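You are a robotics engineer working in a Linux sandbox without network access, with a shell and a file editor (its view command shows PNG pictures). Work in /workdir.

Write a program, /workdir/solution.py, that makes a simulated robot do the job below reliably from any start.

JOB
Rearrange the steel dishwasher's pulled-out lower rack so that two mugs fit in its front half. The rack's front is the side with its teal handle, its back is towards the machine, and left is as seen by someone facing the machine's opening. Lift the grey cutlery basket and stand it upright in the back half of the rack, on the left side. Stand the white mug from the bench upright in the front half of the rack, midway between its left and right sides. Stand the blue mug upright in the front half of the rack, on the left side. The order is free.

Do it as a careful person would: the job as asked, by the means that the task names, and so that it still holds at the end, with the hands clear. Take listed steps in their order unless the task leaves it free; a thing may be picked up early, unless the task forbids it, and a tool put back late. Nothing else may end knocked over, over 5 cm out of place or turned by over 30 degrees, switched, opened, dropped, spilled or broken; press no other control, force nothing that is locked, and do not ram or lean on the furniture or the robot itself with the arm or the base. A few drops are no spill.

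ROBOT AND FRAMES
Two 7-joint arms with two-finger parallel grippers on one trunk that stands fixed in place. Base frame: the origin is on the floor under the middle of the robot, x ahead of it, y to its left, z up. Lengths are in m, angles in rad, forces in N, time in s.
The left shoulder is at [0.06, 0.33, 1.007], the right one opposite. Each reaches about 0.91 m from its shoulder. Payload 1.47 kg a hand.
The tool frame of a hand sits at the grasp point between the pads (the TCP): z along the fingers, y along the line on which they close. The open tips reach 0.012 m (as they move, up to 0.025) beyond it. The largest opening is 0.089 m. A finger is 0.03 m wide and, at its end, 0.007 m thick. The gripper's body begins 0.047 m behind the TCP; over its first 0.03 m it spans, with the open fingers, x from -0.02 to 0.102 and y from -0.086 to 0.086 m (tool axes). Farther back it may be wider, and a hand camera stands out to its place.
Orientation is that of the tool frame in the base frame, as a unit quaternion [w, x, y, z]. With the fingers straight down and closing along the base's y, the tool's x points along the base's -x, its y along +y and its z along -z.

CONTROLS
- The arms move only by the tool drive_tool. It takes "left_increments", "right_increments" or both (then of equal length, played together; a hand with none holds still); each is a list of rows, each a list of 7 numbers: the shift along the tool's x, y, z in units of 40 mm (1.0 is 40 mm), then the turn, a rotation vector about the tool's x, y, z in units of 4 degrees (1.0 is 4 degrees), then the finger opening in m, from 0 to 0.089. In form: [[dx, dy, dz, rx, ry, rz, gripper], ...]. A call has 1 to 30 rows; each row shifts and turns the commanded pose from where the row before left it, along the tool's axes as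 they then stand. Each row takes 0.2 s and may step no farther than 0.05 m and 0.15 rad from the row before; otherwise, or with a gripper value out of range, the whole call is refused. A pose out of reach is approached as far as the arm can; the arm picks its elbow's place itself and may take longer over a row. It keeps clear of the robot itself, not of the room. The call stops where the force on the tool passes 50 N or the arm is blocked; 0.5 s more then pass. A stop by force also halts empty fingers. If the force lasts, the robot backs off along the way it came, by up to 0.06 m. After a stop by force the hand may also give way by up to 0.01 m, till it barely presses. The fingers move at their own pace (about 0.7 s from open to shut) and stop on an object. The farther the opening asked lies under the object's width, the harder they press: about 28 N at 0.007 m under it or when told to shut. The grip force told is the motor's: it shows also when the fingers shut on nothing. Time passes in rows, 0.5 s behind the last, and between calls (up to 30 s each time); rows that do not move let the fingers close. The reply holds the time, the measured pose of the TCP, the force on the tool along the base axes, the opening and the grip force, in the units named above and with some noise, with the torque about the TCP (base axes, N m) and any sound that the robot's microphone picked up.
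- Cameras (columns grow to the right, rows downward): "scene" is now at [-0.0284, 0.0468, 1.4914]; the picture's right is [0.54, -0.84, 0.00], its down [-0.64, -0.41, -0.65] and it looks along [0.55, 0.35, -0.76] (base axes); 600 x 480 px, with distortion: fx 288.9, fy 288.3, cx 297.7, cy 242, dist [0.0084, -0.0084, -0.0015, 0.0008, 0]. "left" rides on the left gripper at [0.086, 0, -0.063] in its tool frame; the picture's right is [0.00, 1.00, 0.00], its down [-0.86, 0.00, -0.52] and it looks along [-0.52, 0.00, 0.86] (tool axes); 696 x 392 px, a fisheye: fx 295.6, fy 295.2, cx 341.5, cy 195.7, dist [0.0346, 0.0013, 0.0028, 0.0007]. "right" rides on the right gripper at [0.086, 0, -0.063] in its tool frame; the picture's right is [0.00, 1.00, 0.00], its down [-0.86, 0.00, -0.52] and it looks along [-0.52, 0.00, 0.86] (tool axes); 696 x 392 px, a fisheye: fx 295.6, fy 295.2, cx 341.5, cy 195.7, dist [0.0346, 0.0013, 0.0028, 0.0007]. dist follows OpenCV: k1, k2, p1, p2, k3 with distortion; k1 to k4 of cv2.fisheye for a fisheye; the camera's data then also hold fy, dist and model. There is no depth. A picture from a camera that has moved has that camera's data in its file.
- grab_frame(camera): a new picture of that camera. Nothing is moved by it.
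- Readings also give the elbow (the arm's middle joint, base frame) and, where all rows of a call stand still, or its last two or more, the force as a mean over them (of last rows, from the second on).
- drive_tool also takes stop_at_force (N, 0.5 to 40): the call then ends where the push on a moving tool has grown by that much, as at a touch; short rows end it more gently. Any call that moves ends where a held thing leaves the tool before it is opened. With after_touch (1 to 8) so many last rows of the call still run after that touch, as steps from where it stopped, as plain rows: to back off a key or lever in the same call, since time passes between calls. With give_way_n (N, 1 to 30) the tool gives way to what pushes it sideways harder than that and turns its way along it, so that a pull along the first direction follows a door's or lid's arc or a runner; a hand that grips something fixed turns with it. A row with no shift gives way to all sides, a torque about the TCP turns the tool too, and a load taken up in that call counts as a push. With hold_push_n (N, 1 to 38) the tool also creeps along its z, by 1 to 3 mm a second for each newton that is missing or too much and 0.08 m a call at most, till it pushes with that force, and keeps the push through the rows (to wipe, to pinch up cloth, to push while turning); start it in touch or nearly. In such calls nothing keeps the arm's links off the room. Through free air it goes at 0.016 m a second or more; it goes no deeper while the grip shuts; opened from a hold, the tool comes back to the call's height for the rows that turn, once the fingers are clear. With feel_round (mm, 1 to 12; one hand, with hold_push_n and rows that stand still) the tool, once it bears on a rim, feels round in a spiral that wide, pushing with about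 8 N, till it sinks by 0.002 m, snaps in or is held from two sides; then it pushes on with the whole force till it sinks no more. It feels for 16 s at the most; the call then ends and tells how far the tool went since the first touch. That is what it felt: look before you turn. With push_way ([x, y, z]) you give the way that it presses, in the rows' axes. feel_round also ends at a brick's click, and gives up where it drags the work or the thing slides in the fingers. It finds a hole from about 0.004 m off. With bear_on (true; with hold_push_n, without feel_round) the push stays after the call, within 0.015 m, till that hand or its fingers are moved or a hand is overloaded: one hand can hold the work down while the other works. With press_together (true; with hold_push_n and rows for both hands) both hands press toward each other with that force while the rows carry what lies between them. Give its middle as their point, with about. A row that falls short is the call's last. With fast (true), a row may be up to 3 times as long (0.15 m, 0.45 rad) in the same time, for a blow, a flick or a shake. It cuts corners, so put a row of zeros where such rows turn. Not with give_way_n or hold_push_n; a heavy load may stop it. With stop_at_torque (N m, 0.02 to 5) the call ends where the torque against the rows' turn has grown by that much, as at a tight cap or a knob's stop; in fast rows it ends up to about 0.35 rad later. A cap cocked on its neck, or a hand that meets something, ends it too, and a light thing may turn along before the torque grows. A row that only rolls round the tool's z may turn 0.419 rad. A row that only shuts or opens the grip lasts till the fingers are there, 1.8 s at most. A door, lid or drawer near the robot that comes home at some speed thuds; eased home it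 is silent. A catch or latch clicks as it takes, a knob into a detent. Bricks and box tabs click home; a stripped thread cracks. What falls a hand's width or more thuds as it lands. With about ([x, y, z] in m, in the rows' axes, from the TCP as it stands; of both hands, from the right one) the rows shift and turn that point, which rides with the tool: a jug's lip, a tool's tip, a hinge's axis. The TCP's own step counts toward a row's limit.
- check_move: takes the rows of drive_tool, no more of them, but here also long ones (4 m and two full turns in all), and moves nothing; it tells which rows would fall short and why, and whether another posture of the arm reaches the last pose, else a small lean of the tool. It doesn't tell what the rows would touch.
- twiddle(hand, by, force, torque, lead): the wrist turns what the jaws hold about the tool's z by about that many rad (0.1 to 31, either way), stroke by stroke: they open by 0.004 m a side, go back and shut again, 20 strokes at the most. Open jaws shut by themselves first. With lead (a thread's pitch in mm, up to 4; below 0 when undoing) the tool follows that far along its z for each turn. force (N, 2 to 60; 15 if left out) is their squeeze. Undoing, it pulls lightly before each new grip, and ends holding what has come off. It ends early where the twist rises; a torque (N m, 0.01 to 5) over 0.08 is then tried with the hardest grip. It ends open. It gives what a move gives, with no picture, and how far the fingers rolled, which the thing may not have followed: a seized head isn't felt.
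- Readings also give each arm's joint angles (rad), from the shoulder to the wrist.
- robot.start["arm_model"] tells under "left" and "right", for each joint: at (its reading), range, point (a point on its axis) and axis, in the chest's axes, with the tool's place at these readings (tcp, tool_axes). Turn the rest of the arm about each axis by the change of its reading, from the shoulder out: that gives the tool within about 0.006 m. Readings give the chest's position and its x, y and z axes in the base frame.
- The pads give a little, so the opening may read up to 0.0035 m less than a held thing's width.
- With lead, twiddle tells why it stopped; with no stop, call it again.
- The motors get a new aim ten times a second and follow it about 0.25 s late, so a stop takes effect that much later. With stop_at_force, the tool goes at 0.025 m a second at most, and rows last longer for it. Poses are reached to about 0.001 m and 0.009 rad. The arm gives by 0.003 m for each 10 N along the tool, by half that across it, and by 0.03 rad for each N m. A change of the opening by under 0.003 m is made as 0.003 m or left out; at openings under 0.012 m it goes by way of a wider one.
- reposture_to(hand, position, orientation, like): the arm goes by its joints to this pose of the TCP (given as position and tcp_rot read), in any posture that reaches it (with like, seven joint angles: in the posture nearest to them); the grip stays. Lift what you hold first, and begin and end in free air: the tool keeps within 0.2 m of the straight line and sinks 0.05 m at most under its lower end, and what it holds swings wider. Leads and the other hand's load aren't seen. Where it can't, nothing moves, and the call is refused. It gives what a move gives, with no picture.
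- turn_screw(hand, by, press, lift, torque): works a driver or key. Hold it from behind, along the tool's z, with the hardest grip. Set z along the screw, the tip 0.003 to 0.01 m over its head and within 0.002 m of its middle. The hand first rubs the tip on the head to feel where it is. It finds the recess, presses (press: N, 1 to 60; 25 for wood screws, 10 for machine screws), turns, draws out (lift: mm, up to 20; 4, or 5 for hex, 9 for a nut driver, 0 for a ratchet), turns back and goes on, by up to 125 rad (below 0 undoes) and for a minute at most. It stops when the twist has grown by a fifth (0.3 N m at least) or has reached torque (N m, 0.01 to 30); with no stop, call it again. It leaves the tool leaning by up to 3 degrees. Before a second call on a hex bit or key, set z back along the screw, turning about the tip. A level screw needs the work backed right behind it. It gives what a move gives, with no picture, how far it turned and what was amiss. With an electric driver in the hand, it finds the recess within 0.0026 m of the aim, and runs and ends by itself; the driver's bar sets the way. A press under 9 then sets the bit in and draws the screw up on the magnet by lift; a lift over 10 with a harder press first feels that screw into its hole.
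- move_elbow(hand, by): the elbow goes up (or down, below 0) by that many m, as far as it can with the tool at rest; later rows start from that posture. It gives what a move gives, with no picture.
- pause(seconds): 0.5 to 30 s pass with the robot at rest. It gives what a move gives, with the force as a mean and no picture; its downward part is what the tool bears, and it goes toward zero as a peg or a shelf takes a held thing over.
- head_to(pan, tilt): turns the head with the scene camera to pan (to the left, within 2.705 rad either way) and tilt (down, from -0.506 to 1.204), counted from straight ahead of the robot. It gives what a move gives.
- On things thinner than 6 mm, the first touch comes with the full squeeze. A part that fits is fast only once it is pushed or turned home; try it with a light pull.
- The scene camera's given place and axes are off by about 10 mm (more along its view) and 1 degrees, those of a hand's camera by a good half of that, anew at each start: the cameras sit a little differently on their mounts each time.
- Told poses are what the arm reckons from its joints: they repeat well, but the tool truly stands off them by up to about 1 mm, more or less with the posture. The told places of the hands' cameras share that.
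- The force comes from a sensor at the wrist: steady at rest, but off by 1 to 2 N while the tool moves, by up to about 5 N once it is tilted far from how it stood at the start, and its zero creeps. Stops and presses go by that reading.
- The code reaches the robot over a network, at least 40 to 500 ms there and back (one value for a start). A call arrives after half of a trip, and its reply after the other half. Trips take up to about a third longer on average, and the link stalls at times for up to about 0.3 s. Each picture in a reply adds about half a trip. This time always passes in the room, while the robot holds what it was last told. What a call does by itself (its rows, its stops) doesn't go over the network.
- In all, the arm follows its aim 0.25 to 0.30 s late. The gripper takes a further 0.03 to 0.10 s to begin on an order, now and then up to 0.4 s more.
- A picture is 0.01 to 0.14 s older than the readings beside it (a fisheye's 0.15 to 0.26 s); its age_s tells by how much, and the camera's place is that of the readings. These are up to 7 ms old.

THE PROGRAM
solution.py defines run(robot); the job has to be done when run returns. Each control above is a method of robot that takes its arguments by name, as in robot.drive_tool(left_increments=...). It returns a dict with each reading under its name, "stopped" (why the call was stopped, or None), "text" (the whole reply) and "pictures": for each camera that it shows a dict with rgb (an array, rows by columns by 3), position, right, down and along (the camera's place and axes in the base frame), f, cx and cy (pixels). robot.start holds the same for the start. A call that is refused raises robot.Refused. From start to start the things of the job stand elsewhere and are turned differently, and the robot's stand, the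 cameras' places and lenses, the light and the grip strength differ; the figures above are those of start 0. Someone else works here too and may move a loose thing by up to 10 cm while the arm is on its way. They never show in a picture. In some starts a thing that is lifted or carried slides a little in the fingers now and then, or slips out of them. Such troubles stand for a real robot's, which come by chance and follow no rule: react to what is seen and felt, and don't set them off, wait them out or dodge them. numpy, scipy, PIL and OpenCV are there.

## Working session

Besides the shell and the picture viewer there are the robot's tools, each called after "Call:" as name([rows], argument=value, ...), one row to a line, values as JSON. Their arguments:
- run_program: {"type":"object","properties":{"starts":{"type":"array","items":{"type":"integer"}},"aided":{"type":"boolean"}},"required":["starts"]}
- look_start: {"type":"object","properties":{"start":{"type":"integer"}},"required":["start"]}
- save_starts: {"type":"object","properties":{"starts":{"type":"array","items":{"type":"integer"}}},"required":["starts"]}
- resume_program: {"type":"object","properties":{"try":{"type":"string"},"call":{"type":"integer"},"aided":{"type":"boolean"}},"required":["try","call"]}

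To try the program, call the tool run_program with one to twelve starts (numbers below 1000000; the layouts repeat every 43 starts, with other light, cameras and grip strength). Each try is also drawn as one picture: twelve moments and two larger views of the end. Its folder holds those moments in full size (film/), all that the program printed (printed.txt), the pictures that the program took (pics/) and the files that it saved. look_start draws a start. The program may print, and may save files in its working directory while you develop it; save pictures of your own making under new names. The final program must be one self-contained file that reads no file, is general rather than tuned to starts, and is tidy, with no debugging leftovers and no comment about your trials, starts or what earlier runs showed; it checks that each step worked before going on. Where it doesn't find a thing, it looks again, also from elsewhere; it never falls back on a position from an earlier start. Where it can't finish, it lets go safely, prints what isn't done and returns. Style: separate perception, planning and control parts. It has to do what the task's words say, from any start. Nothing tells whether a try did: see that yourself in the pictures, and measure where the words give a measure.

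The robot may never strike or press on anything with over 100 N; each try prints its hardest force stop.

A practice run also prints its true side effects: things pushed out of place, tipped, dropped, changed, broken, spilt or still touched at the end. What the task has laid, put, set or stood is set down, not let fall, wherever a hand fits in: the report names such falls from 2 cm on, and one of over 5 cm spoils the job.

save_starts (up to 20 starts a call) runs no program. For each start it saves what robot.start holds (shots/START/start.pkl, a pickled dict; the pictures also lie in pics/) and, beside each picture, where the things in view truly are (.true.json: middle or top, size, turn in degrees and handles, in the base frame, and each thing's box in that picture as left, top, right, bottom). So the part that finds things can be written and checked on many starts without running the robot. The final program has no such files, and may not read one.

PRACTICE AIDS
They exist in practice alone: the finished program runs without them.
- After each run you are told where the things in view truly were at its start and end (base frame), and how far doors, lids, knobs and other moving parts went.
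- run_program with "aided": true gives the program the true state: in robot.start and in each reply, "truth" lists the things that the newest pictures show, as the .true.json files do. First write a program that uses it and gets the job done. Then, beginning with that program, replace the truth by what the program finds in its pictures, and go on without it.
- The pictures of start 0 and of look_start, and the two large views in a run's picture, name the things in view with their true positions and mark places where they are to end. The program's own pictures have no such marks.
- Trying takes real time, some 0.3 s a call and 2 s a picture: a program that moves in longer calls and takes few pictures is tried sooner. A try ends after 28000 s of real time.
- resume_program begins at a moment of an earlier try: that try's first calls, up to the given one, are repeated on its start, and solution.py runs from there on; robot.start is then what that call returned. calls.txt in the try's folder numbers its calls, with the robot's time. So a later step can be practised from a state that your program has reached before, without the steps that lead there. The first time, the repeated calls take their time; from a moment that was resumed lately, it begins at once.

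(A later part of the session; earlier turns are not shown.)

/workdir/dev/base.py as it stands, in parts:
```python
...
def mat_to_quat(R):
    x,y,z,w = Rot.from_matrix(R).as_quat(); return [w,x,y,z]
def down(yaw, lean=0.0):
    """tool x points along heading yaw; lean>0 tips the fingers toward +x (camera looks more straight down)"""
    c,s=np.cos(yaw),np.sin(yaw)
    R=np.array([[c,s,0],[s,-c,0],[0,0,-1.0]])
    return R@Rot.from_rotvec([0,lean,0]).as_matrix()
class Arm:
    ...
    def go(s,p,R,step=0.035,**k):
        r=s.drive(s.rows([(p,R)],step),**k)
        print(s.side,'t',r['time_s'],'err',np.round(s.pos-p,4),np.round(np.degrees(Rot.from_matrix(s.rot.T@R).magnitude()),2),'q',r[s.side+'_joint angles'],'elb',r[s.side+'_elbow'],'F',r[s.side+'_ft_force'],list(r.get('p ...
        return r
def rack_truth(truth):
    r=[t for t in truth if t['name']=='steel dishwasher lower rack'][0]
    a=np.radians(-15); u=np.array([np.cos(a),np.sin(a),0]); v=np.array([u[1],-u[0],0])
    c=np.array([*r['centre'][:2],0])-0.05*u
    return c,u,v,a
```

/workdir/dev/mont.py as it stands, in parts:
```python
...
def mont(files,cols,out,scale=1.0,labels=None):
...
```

View /workdir/v/a.png

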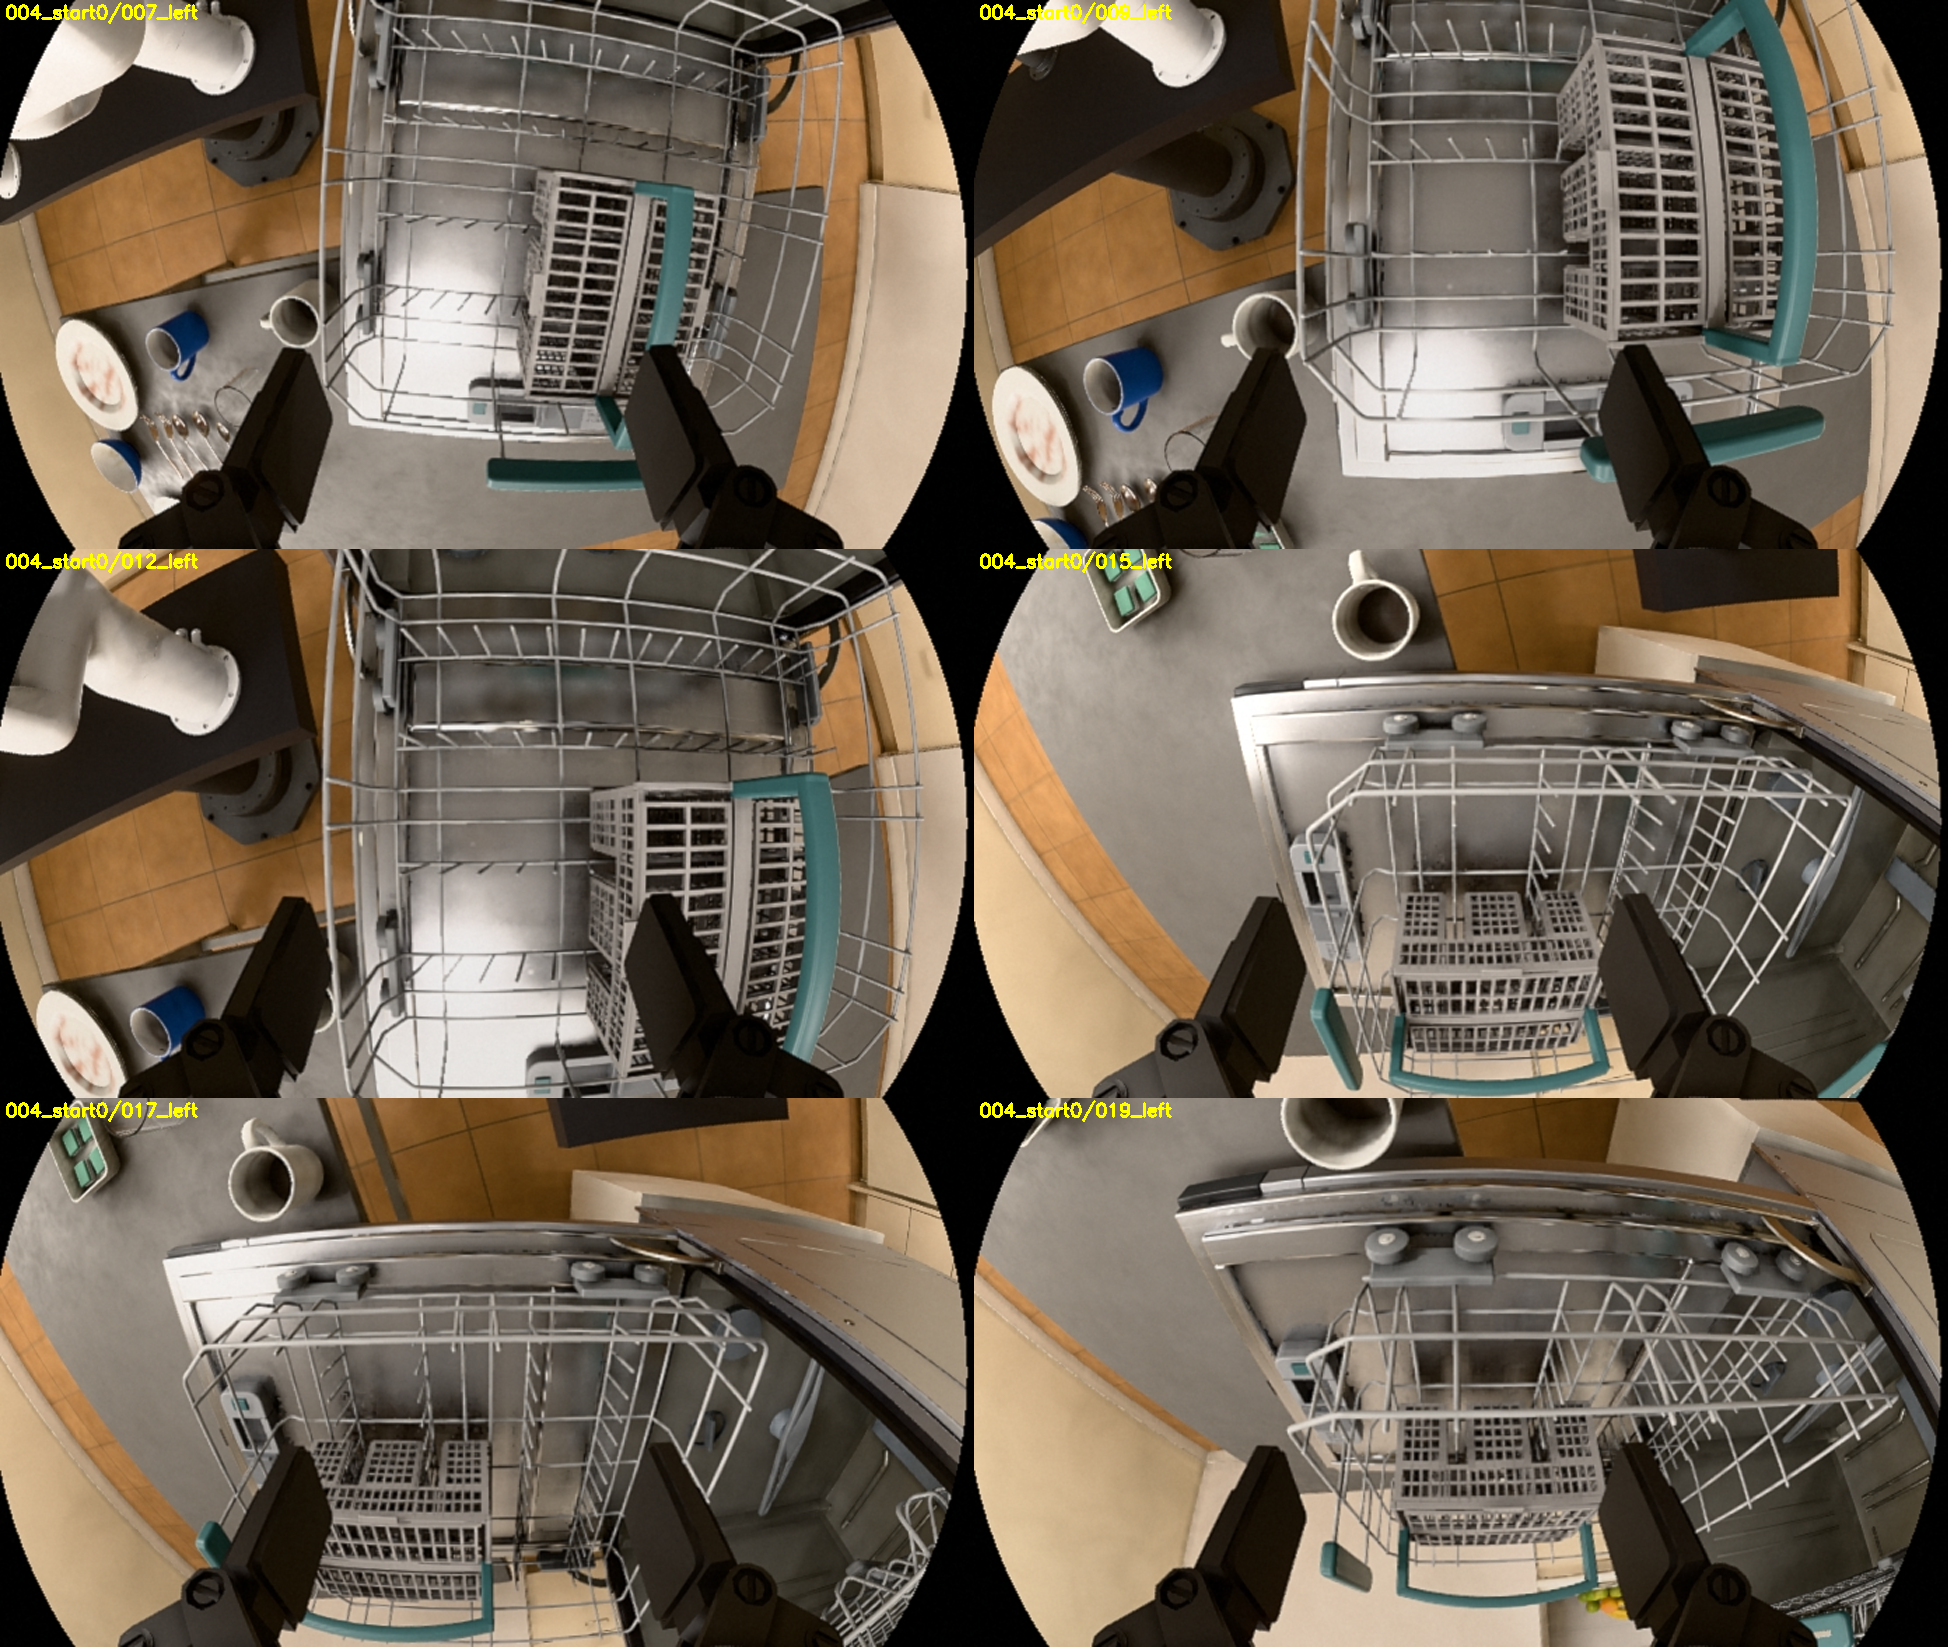

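View /workdir/v/b.png

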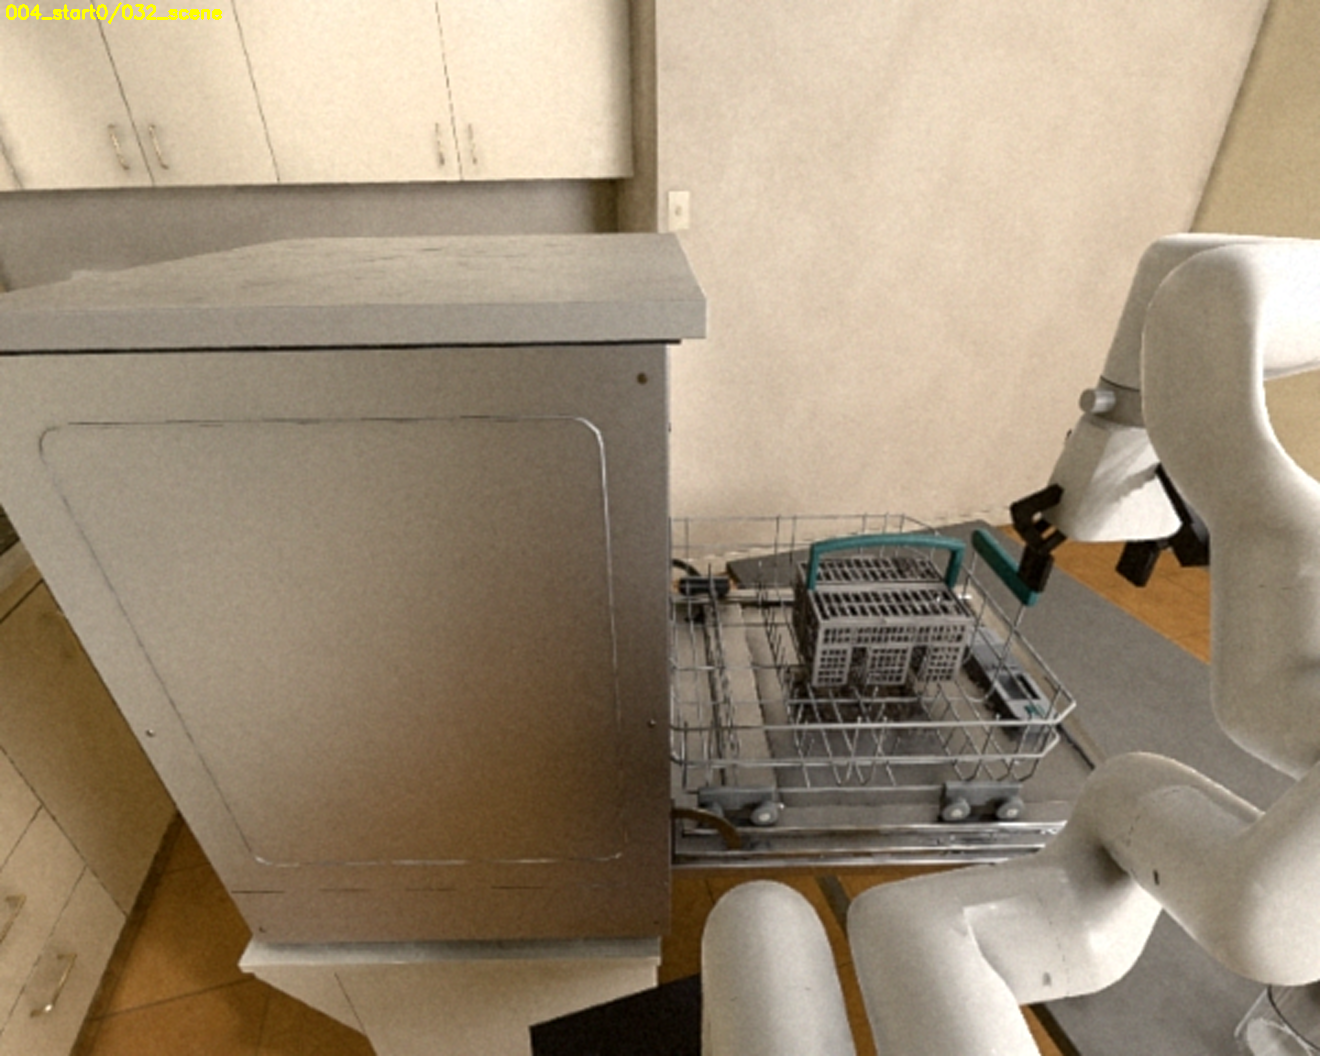

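```bash
cd /workdir && cat > dev/cam.py <<'E'
import numpy as np, cv2, json, pickle
from scipy.spatial.transform import Rotation as Rot
class Cam:
    def __init__(s,d,rgb=None,corr=None):
        s.d=d; s.rgb=d.get('rgb') if rgb is None else rgb
        R=np.array([d['right'],d['down'],d['along']],float).T
        U,_,Vt=np.linalg.svd(R); s.R=U@Vt; s.p=np.array(d['position'],float)
        if corr is not None:
            s.p=s.p+s.R@corr[:3]; s.R=s.R@Rot.from_rotvec(corr[3:6]).as_matrix()
        s.f=np.array([d['f'],d.get('fy',d['f'])]); s.c=np.array([d['cx'],d['cy']]); s.k=np.array(d['dist'],float); s.fish=d['model']=='fisheye'
    def proj(s,P):
        X=(np.asarray(P,float)-s.p)@s.R
        if s.fish:
            r=np.hypot(X[...,0],X[...,1])+1e-12; th=np.arctan2(r,X[...,2]); t2=th*th; k=s.k
            m=X[...,:2]*(th*(1+t2*(k[0]+t2*(k[1]+t2*(k[2]+t2*k[3]))))/r)[...,None]
        else:
            x=X[...,0]/X[...,2]; y=X[...,1]/X[...,2]; r2=x*x+y*y; k=s.k; g=1+r2*(k[0]+r2*(k[1]+r2*k[4]))
            m=np.stack([x*g+2*k[2]*x*y+k[3]*(r2+2*x*x),y*g+k[2]*(r2+2*y*y)+2*k[3]*x*y],-1)
        return m*s.f+s.c
    def ray(s,px):
        m=(np.asarray(px,float)-s.c)/s.f; k=s.k
        if s.fish:
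            td=np.hypot(m[...,0],m[...,1])+1e-12; th=td.copy()
            for _ in range(10):
                t2=th*th; th=td/(1+t2*(k[0]+t2*(k[1]+t2*(k[2]+t2*k[3]))))
            X=np.concatenate([m*(np.sin(th)/td)[...,None],np.cos(th)[...,None]],-1)
        else:
            x,y=m[...,0].copy(),m[...,1].copy()
            for _ in range(10):
                r2=x*x+y*y; g=1+r2*(k[0]+r2*(k[1]+r2*k[4]))
                x=(m[...,0]-2*k[2]*x*y-k[3]*(r2+2*x*x))/g; y=(m[...,1]-k[2]*(r2+2*y*y)-2*k[3]*x*y)/g
            X=np.stack([x,y,np.ones_like(x)],-1); X/=np.linalg.norm(X,axis=-1,keepdims=True)
        return X@s.R.T
    def hit(s,px,n,d):
        r=s.ray(px); n=np.array(n,float); t=(d-s.p@n)/(r@n); return s.p+r*t[...,None]
    def sample(s,P,interp=cv2.INTER_CUBIC):
        q=s.proj(P).astype(np.float32); return cv2.remap(s.rgb,q[...,0],q[...,1],interp)
def load(path,corr=None):
    return Cam(json.load(open(path+'.json')),cv2.imread(path+'.png')[...,::-1].copy(),corr)
class Frame:
    "rack frame: U front, V = -left... (V positive toward the left side)"
    def __init__(s,c,a):
        s.c=np.array([c[0],c[1],0.]); s.a=a; s.u=np.array([np.cos(a),np.sin(a),0]); s.v=np.array([s.u[1],-s.u[0],0]); s.M=np.array([s.u,s.v,[0,0,1]])
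    def W(s,P): return np.asarray(P,float)@s.M+s.c
    def L(s,P): return (np.asarray(P,float)-s.c)@s.M.T
def ortho(cam,F,axes,r0,r1,third,res=0.0007,grid=0.05):
    a=np.arange(r0[0],r0[1],res*np.sign(r0[1]-r0[0])); b=np.arange(r1[0],r1[1],res*np.sign(r1[1]-r1[0]))
    P=np.zeros((len(b),len(a),3)); P[...]=third; P[...,axes[0]]=a[None]; P[...,axes[1]]=b[:,None]
    im=cam.sample(F.W(P))[...,::-1].copy()
    if grid:
      for g in np.arange(np.ceil(min(r0)/0.01),max(r0)/0.01):
        x=int(round(np.argmin(abs(a-g*0.01)))); big=round(g)%5==0
        cv2.line(im,(x,0),(x,14 if big else 6),(0,255,255),1)
        if big: cv2.putText(im,'%d'%round(g*10),(x-12,28),0,0.45,(0,255,255),1)
      for g in np.arange(np.ceil(min(r1)/0.01),max(r1)/0.01):
        y=int(round(np.argmin(abs(b-g*0.01)))); big=round(g)%5==0
        cv2.line(im,(0,y),(14 if big else 6,y),(0,255,255),1)
        if big: cv2.putText(im,'%d'%round(g*10),(16,y+5),0,0.45,(0,255,255),1)
    return im
E
cat > dev/t1.py <<'E'
import sys; sys.path.insert(0,'dev')
from cam import *; from mont import mont
F=Frame([0.359,0.8025],np.radians(-15))
ims=[ortho(load(f'runs/004_start0/pics/{n:03d}_left'),F,(0,1),(-0.3,0.33),(-0.3,0.3),0.835) for n in (7,9,12,17)]
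mont(ims,2,'v/a.png')
c=load('runs/004_start0/pics/032_scene')
for name,px in [('top front near',(706,296)),('top front far',(676,233)),('wt bottom front',(706,338)),('body top front',(668,346)),('body bottom front',(668,938)),('body bottom back',(255,935))]:
    for V in (0.3,0.31,-0.3):
        print(name,V,np.round(F.L(c.hit(np.array(px)/2.2,F.v,F.c@F.v+V)),3))
E
python3 dev/t1.py
```

```text
top front near 0.3 [-0.196  0.3    1.455]
top front near 0.31 [-0.197  0.31   1.457]
top front near -0.3 [-0.145 -0.3    1.368]
top front far 0.3 [-0.218  0.3    1.497]
top front far 0.31 [-0.219  0.31   1.497]
top front far -0.3 [-0.196 -0.3    1.46 ]
wt bottom front 0.3 [-0.194  0.3    1.425]
wt bottom front 0.31 [-0.195  0.31   1.427]
wt bottom front -0.3 [-0.143 -0.3    1.301]
body top front 0.3 [-0.223  0.3    1.419]
body top front 0.31 [-0.223  0.31   1.422]
body top front -0.3 [-0.206 -0.3    1.289]
body bottom front 0.3 [-0.215  0.3    0.632]
body bottom front 0.31 [-0.216  0.31   0.65 ]
body bottom front -0.3 [-0.19  -0.3   -0.464]
body bottom back 0.3 [-0.769  0.3    0.644]
body bottom back 0.31 [-0.758  0.31   0.662]
body bottom back -0.3 [-1.42  -0.3   -0.436]
```

View /workdir/v/a.png

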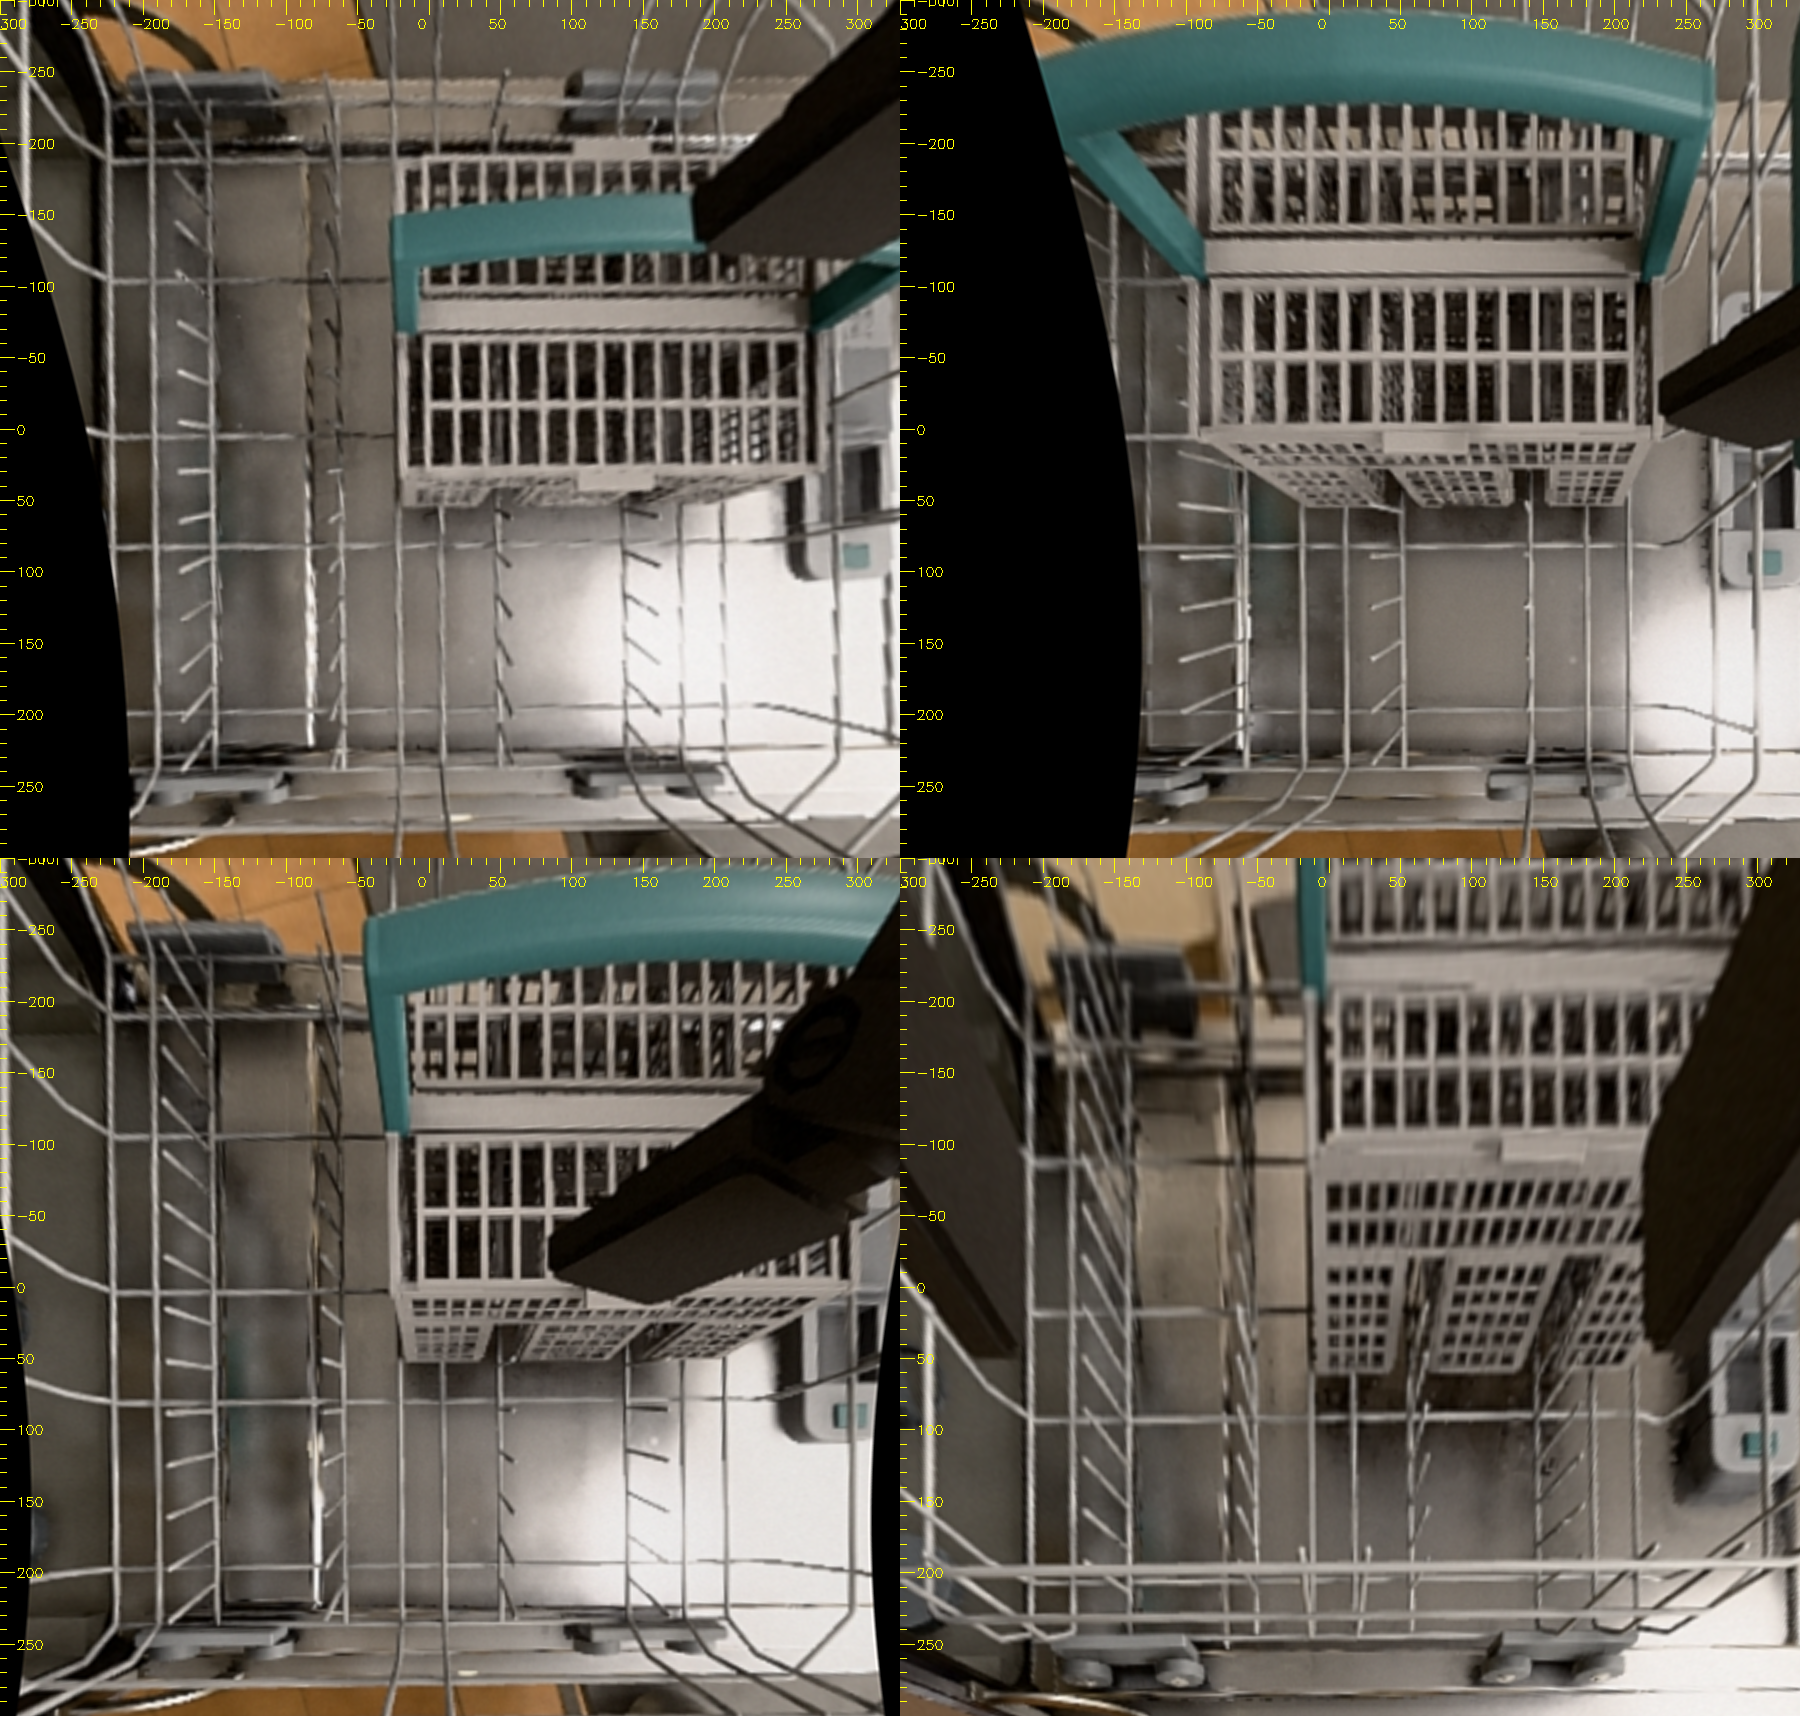

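```bash
cd /workdir && cat > dev/kin.py <<'E'
import numpy as np
from scipy.spatial.transform import Rotation as Rot
def rodr(ax,a):
    K=np.array([[0,-ax[2],ax[1]],[ax[2],0,-ax[0]],[-ax[1],ax[0],0]]); return np.eye(3)+np.sin(a)*K+(1-np.cos(a))*K@K
class Kin:
    def __init__(s,start,side='left'):
        m=start['arm_model'][side]; s.at=np.array(m['at']); s.rng=np.array(m['range'])
        s.pt=np.array(m['point'])+start['chest position']; s.ax=np.array(m['axis']); s.ax/=np.linalg.norm(s.ax,axis=1,keepdims=True)
        s.tcp=np.array(m['tcp'])+start['chest position']; s.R0=np.array(m['tool_axes']).T
    def fk(s,q):
        R=np.eye(3); t=np.zeros(3); P=[]; A=[]
        for i in range(7):
            P.append(R@s.pt[i]+t); A.append(R@s.ax[i])
            Ri=rodr(s.ax[i],q[i]-s.at[i]); t=t+R@(s.pt[i]-Ri@s.pt[i]); R=R@Ri
        return R@s.tcp+t,R@s.R0,np.array(P),np.array(A)
    def ik(s,p,R,q,it=60,rest=None):
        q=np.array(q,float)
        for _ in range(it):
            p0,R0,P,A=s.fk(q)
            e=np.r_[p-p0,0.3*Rot.from_matrix(R@R0.T).as_rotvec()]
            J=np.r_[np.cross(A,p0-P).T,0.3*A.T]
            Ji=J.T@np.linalg.inv(J@J.T+1e-4*np.eye(6)); dq=Ji@e
            if rest is not None: dq+=(np.eye(7)-Ji@J)@(rest(q))*0.3
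            dq*=min(1,0.3/max(abs(dq).max(),1e-9)); q=np.clip(q+dq,s.rng[:,0],s.rng[:,1])
            if abs(dq).max()<1e-4: break
        return q,np.linalg.norm(e)
E
cat > dev/t2.py <<'E'
import sys; sys.path.insert(0,'dev')
from cam import *; from mont import mont; from kin import *
ims=[]
for s in (2,8,10,15,18,14):
    d=pickle.load(open(f'shots/{s}/start.pkl','rb')); c=Cam(d['pictures']['scene']); im=cv2.resize(c.rgb[...,::-1],None,fx=1.1,fy=1.1)
    for side in ('left','right'):
        K=Kin(d,side); p,R,P,A=K.fk(d[side+'_joint angles'])
        pts=np.r_[P,[p]]; px=(c.proj(pts)*1.1).astype(int)
        for a,b in zip(px,px[1:]): cv2.line(im,tuple(a),tuple(b),(0,0,255),1)
        for j in (1,3,5):
            for k in (-0.1,-0.05,0,0.05,0.1):
                cv2.circle(im,tuple((c.proj(P[j]+k*A[j])*1.1).astype(int)),3,(255,0,0) if k<0 else (0,160,0) if k>0 else (0,0,255),-1)
    ims.append(im)
mont(ims,3,'v/a.png')
p,R,P,A=K.fk(np.zeros(7)); print(np.round(P,4),np.round(A,3),p,R)
K=Kin(d,'left');p,R,P,A=K.fk(np.zeros(7)); print(np.round(P,4),np.round(A,3),p,R)
E
python3 dev/t2.py
```

```text
Traceback (most recent call last):
  File "/workdir/dev/t2.py", line 9, in <module>
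    for a,b in zip(px,px[1:]): cv2.line(im,tuple(a),tuple(b),(0,0,255),1)
                               ~~~~~~~~^^^^^^^^^^^^^^^^^^^^^^^^^^^^^^^^^^
cv2.error: OpenCV(4.12.0) :-1: error: (-5:Bad argument) in function 'line'
> Overload resolution failed:
>  - Can't parse 'pt2'. Sequence item with index 0 has a wrong type
>  - Can't parse 'pt2'. Sequence item with index 0 has a wrong type
```

View /workdir/v/a.png

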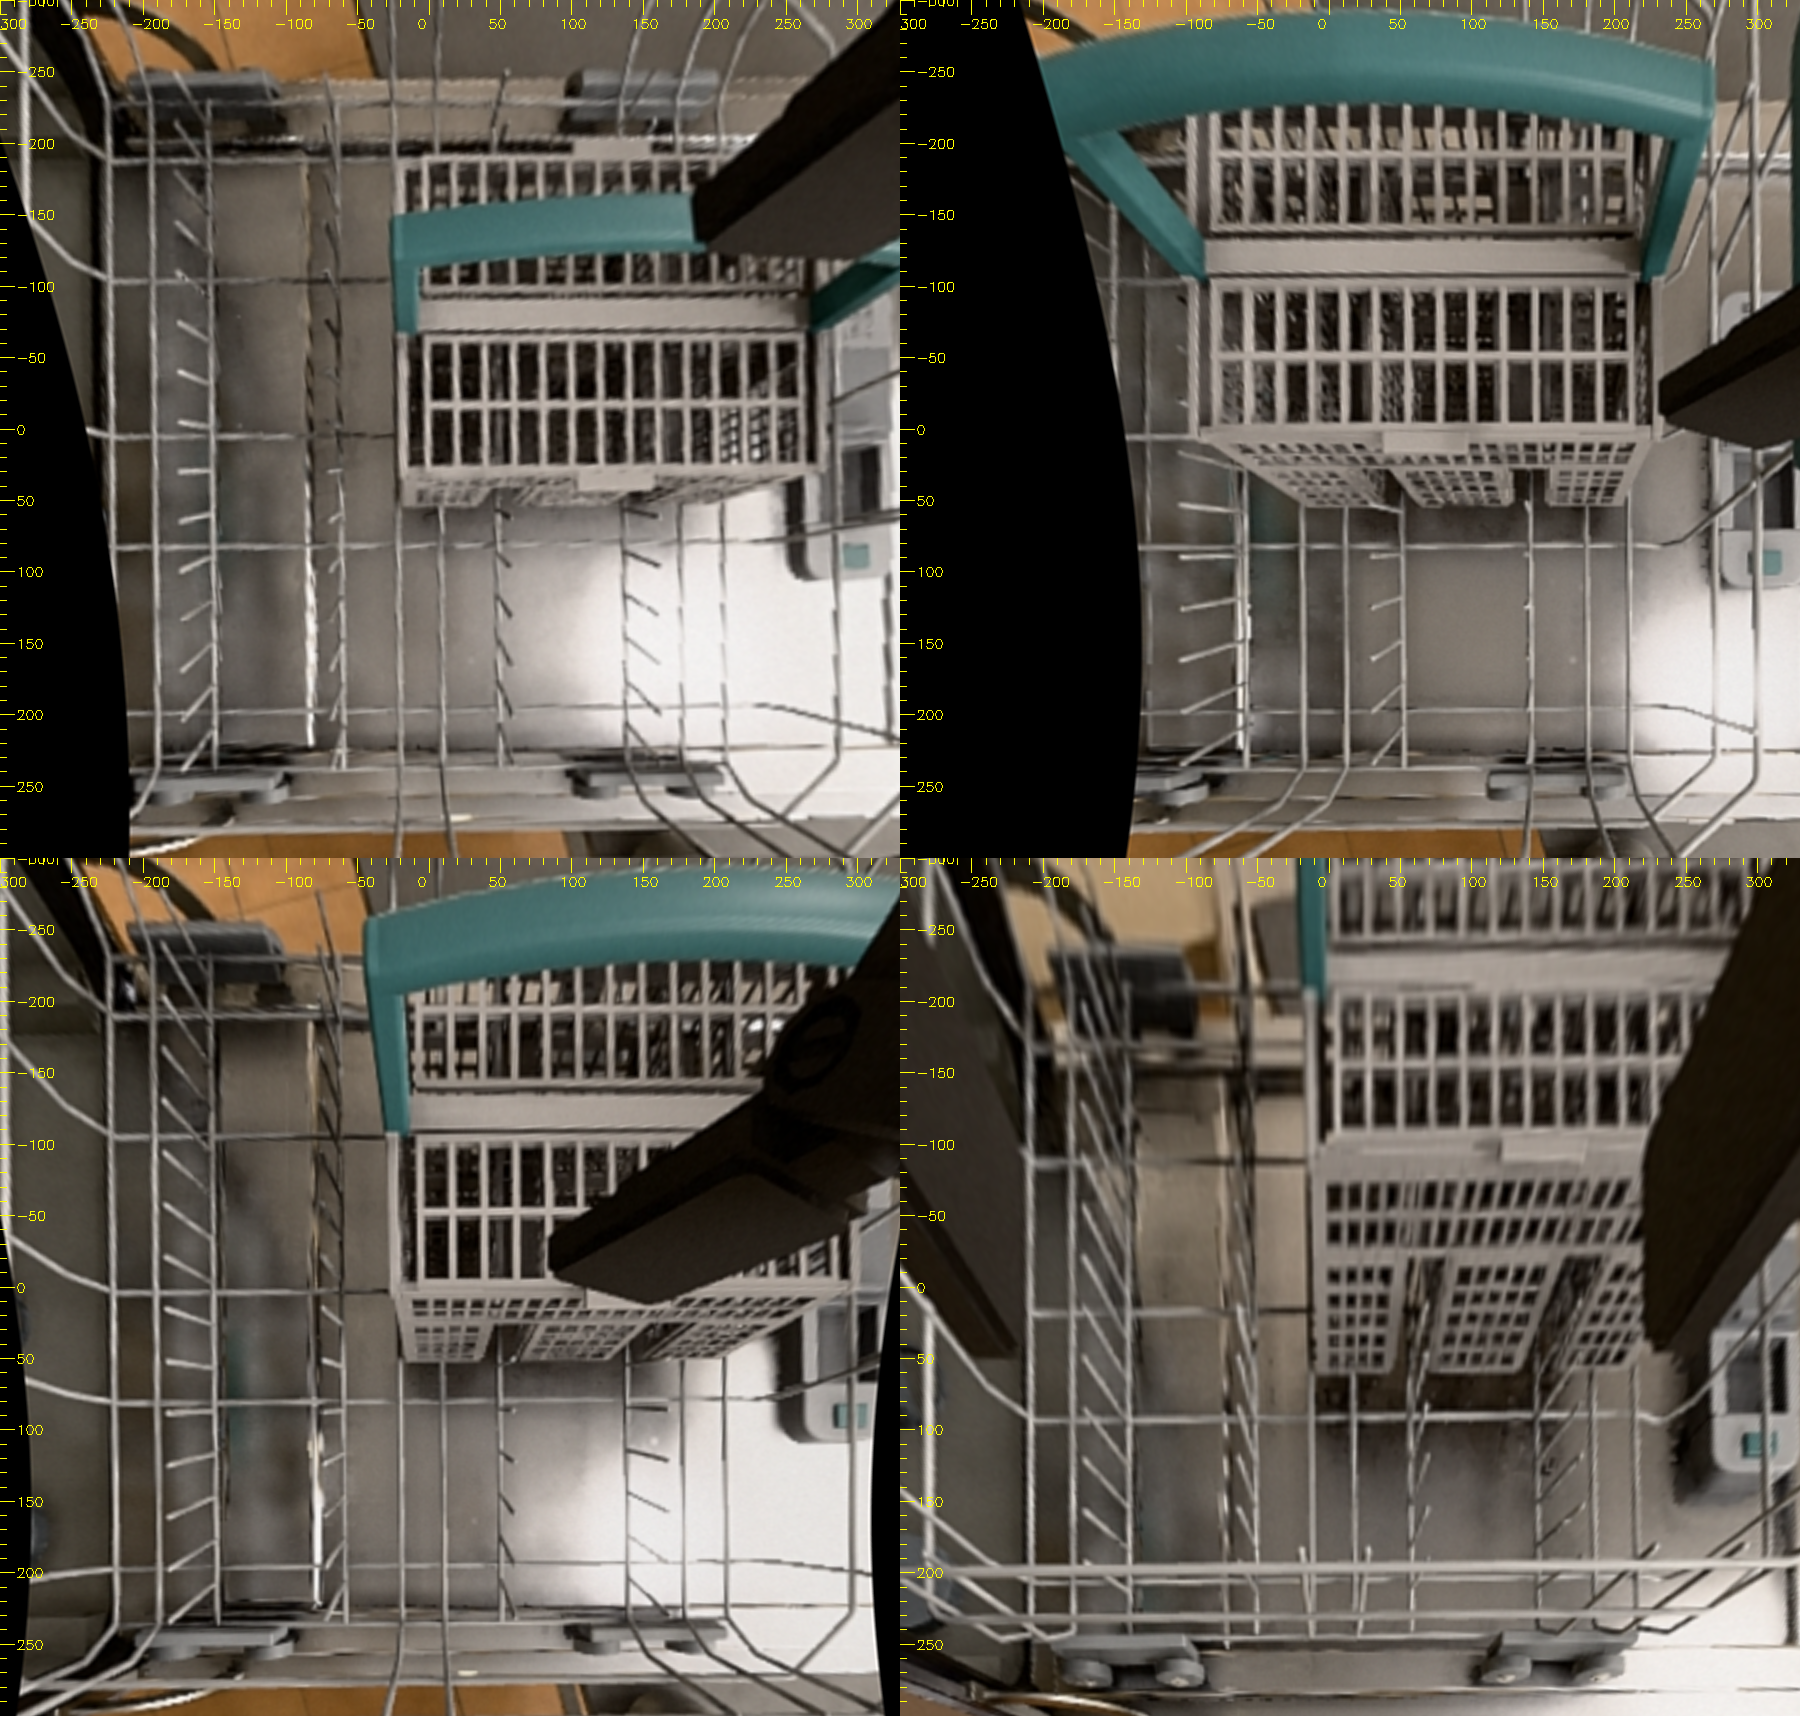

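```bash
cd /workdir && cat > dev/e2.py <<'E'
def run(robot):
    L=Arm(robot,'left'); Rr=Arm(robot,'right')
    c,u,v,a=rack_truth(robot.start['truth'])
    out=[]
    def snap(cam):
        g=robot.grab_frame(camera=cam); out.append((g['pictures'][cam],L.last['left_joint angles'])); return g
    L.last=Rr.go([0.3,-0.25,1.15],Rr.rot)
    L.go([0.50,0.33,1.05],L.rot)
    def look(p,target):
        p=np.array(p,float); z=np.array(target)-p; z/=np.linalg.norm(z); y=np.cross(z,[0,0,1]); y/=np.linalg.norm(y); x=np.cross(y,z)
        R=np.array([x,y,z]).T@Rot.from_rotvec([0,0.54,0]).as_matrix()
        try:
            Rr.last=robot.reposture_to(hand='right',position=list(p),orientation=mat_to_quat(R)); snap('right')
        except robot.Refused as e: print(e)
    look([0.35,-0.1,1.3],[0.35,0.33,1.3])
    look([0.72,-0.05,1.3],[0.45,0.33,1.3])
    look([0.42,0.1,1.55],[0.42,0.33,1.3])
    robot.head_to(pan=0.7,tilt=0.45); snap('scene')
    L.last=robot.pause(seconds=0.5)
    L.go([0.50,0.33,1.05],down(np.pi/2))
    L.go([0.50,0.33,1.05],down(0.)); snap('scene'); snap('right')
    pickle.dump(out,open('e2.pkl','wb'))
E
cat dev/base.py dev/e2.py > solution.py
```

```text
(no output)
```

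Call:
run_program(starts=[2], aided=true)

```text
start 2: the program ran to its end; ended at 16 s after 12 calls; force stops 0; side effects: none; picture: runs/005_start2/film.png
truly, at the start (base frame, m): cutlery basket middle [0.414, 0.754, 0.946], turned 75.0 degrees; lower rack back left spot top [0.173, 0.628, 0.837], turned 75.0 degrees; mug middle [0.431, 0.233, 0.757], turned -147.0 degrees; mug middle [0.48, -0.021, 0.757], turned 90.0 degrees; lower rack front left spot top [0.367, 0.577, 0.837], turned 75.0 degrees; left basket lid middle [0.401, 0.707, 0.965], turned to -0.0 degrees (shut 0.0, open 86.0); steel dishwasher lower rack middle [0.357, 0.74, 0.88], slid to 0.525 (shut 0.0, open 0.525); right basket lid middle [0.426, 0.801, 0.965], turned to -0.0 degrees (shut 0.0, open 86.0); steel dishwasher cover release key middle [0.597, 0.585, 0.812], slid to -0.0 (shut 0.0, open 0.002); used tumbler middle [0.565, 0.176, 0.756], turned 90.0 degrees; steel dishwasher door middle [0.384, 0.733, 0.764], turned to 90.0 degrees (shut 0.0, open 90.0); steel dishwasher tablet cover middle [0.627, 0.697, 0.814], slid to 0.066 (shut 0.0, open 0.066); spoon middle [0.707, -0.004, 0.719], turned 177.0 degrees; spoon middle [0.713, -0.064, 0.719], turned -178.0 degrees; teaspoon middle [0.713, 0.051, 0.717], turned -176.0 degrees
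truly, at the end (base frame, m): cutlery basket middle [0.414, 0.754, 0.946], turned 75.0 degrees; lower rack back left spot top [0.173, 0.628, 0.837], turned 75.0 degrees; mug middle [0.431, 0.233, 0.757], turned -147.0 degrees; mug middle [0.48, -0.021, 0.757], turned 90.0 degrees; lower rack front left spot top [0.367, 0.577, 0.837], turned 75.0 degrees; used tumbler middle [0.565, 0.176, 0.756], turned 90.0 degrees; steel dishwasher cover release key middle [0.597, 0.585, 0.812], slid to -0.0 (shut 0.0, open 0.002); left basket lid middle [0.401, 0.707, 0.965], turned to -0.0 degrees (shut 0.0, open 86.0); dishwasher tablet middle [0.714, 0.183, 0.721], turned 96.0 degrees; tablet tub middle [0.735, 0.156, 0.727], turned 92.0 degrees; dishwasher tablet middle [0.714, 0.129, 0.721], turned 90.0 degrees; dishwasher tablet middle [0.756, 0.183, 0.721], turned 87.0 degrees
truly, parts that move: left basket lid turns from 0 (shut) to 86 (open) degrees: -0 at the start, -0 to -0 on the way, -0 at the end; steel dishwasher lower rack slides from 0 (shut) to 525 (open) mm: 525 at the start, 525 to 525 on the way, 525 at the end; right basket lid turns from 0 (shut) to 86 (open) degrees: -0 at the start, -0 to -0 on the way, -0 at the end; steel dishwasher cover release key slides from 0 (shut) to 2 (open) mm: -0 at the start, -0 to -0 on the way, -0 at the end; steel dishwasher door turns from 0 (shut) to 90 (open) degrees: 90 at the start, 90 to 90 on the way, 90 at the end; steel dishwasher tablet cover slides from 0 (shut) to 66 (open) mm: 66 at the start, 66 to 66 on the way, 66 at the end
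right t 2.6 err [-0.001  -0.0001 -0.0006] 0.16 q [0.368, -0.703, -0.026, 2.112, -0.016, 1.731, -2.794] elb [-0.0789, -0.3849, 1.2639] F [0.2, -0.1, -0.2] []
left t 4.5 err [ 0.0004 -0.0001  0.    ] 0.16 q [-0.614, -0.159, 0.569, 1.946, 0.087, 1.332, 3.068] elb [0.0739, 0.305, 1.303] F [0.2, 0.3, 0.0] []
it found no way there; nothing moved
it found no way there; nothing moved
it found no way there; nothing moved
left t 11.4 err [ 0.0006 -0.0006  0.0002] 0.32 q [-0.469, -0.147, 0.438, 1.946, 0.063, 1.33, 1.515] elb [0.074, 0.312, 1.304] F [0.2, 0.0, 0.0] []
left t 14.9 err [-0.0007  0.0001  0.0005] 0.16 q [-0.34, -0.145, 0.316, 1.951, 0.045, 1.326, -0.038] elb [0.0721, 0.317, 1.304] F [-0.1, 0.2, 0.2] []
```

```bash
cd /workdir && cat > dev/t2.py <<'E'
import sys; sys.path.insert(0,'dev')
from cam import *; from mont import mont; from kin import *
d=pickle.load(open(f'shots/2/start.pkl','rb'))
K=Kin(d,'left')
np.set_printoptions(suppress=True,precision=4)
p,R,P,A=K.fk(np.zeros(7)); print(P,A,p,R)
items=[(pic,{'left':q}) for pic,q in pickle.load(open('runs/005_start2/e2.pkl','rb'))[:2]]
items=[(pic,qs,d) for pic,qs in items]
for s in (2,8):
    d=pickle.load(open(f'shots/{s}/start.pkl','rb')); items.append((d['pictures']['scene'],{k:d[k+'_joint angles'] for k in ('left','right')},d))
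ims=[]
for pic,qs,d in items[1:3]:
    c=Cam(pic); im=cv2.resize(c.rgb[...,::-1],None,fx=1.5,fy=1.5)
    pr=lambda X:tuple(int(x) for x in np.clip(c.proj(X)*1.5,-5000,5000))
    for side,q in qs.items():
        K=Kin(d,side); p,R,P,A=K.fk(q)
        pts=np.r_[P,[p]]
        for a,b in zip(pts,pts[1:]):
            if min((a-c.p)@c.R[:,2],(b-c.p)@c.R[:,2])>0.1: cv2.line(im,pr(a),pr(b),(0,0,255),1)
        for j in (1,3,5):
            for k in (-0.1,-0.05,0,0.05,0.1):
                cv2.circle(im,pr(P[j]+k*A[j]),3,(255,0,0) if k<0 else (0,160,0) if k>0 else (0,0,255),-1)
    ims.append(im)
mont(ims,2,'v/a.png')
E
python3 dev/t2.py
```

```text
[[ 0.0601  0.3302  1.007 ]
 [ 0.0601  0.3302  1.007 ]
 [ 0.0601  0.3302  1.3   ]
 [ 0.1126  0.3302  1.3   ]
 [ 0.0351  0.3302  1.6425]
 [ 0.0351  0.3302  1.6425]
 [-0.0408  0.3302  1.7395]] [[ 0.      0.     -1.    ]
 [-0.0001  1.      0.    ]
 [ 0.      0.     -1.    ]
 [-0.0001  1.     -0.    ]
 [ 0.     -0.     -1.    ]
 [-0.0001  1.     -0.    ]
 [ 0.0001 -0.0001 -1.    ]] [-0.0409  0.3302  1.8893] [[-1.      0.     -0.0001]
 [-0.     -1.      0.0001]
 [-0.0001  0.0001  1.    ]]
```

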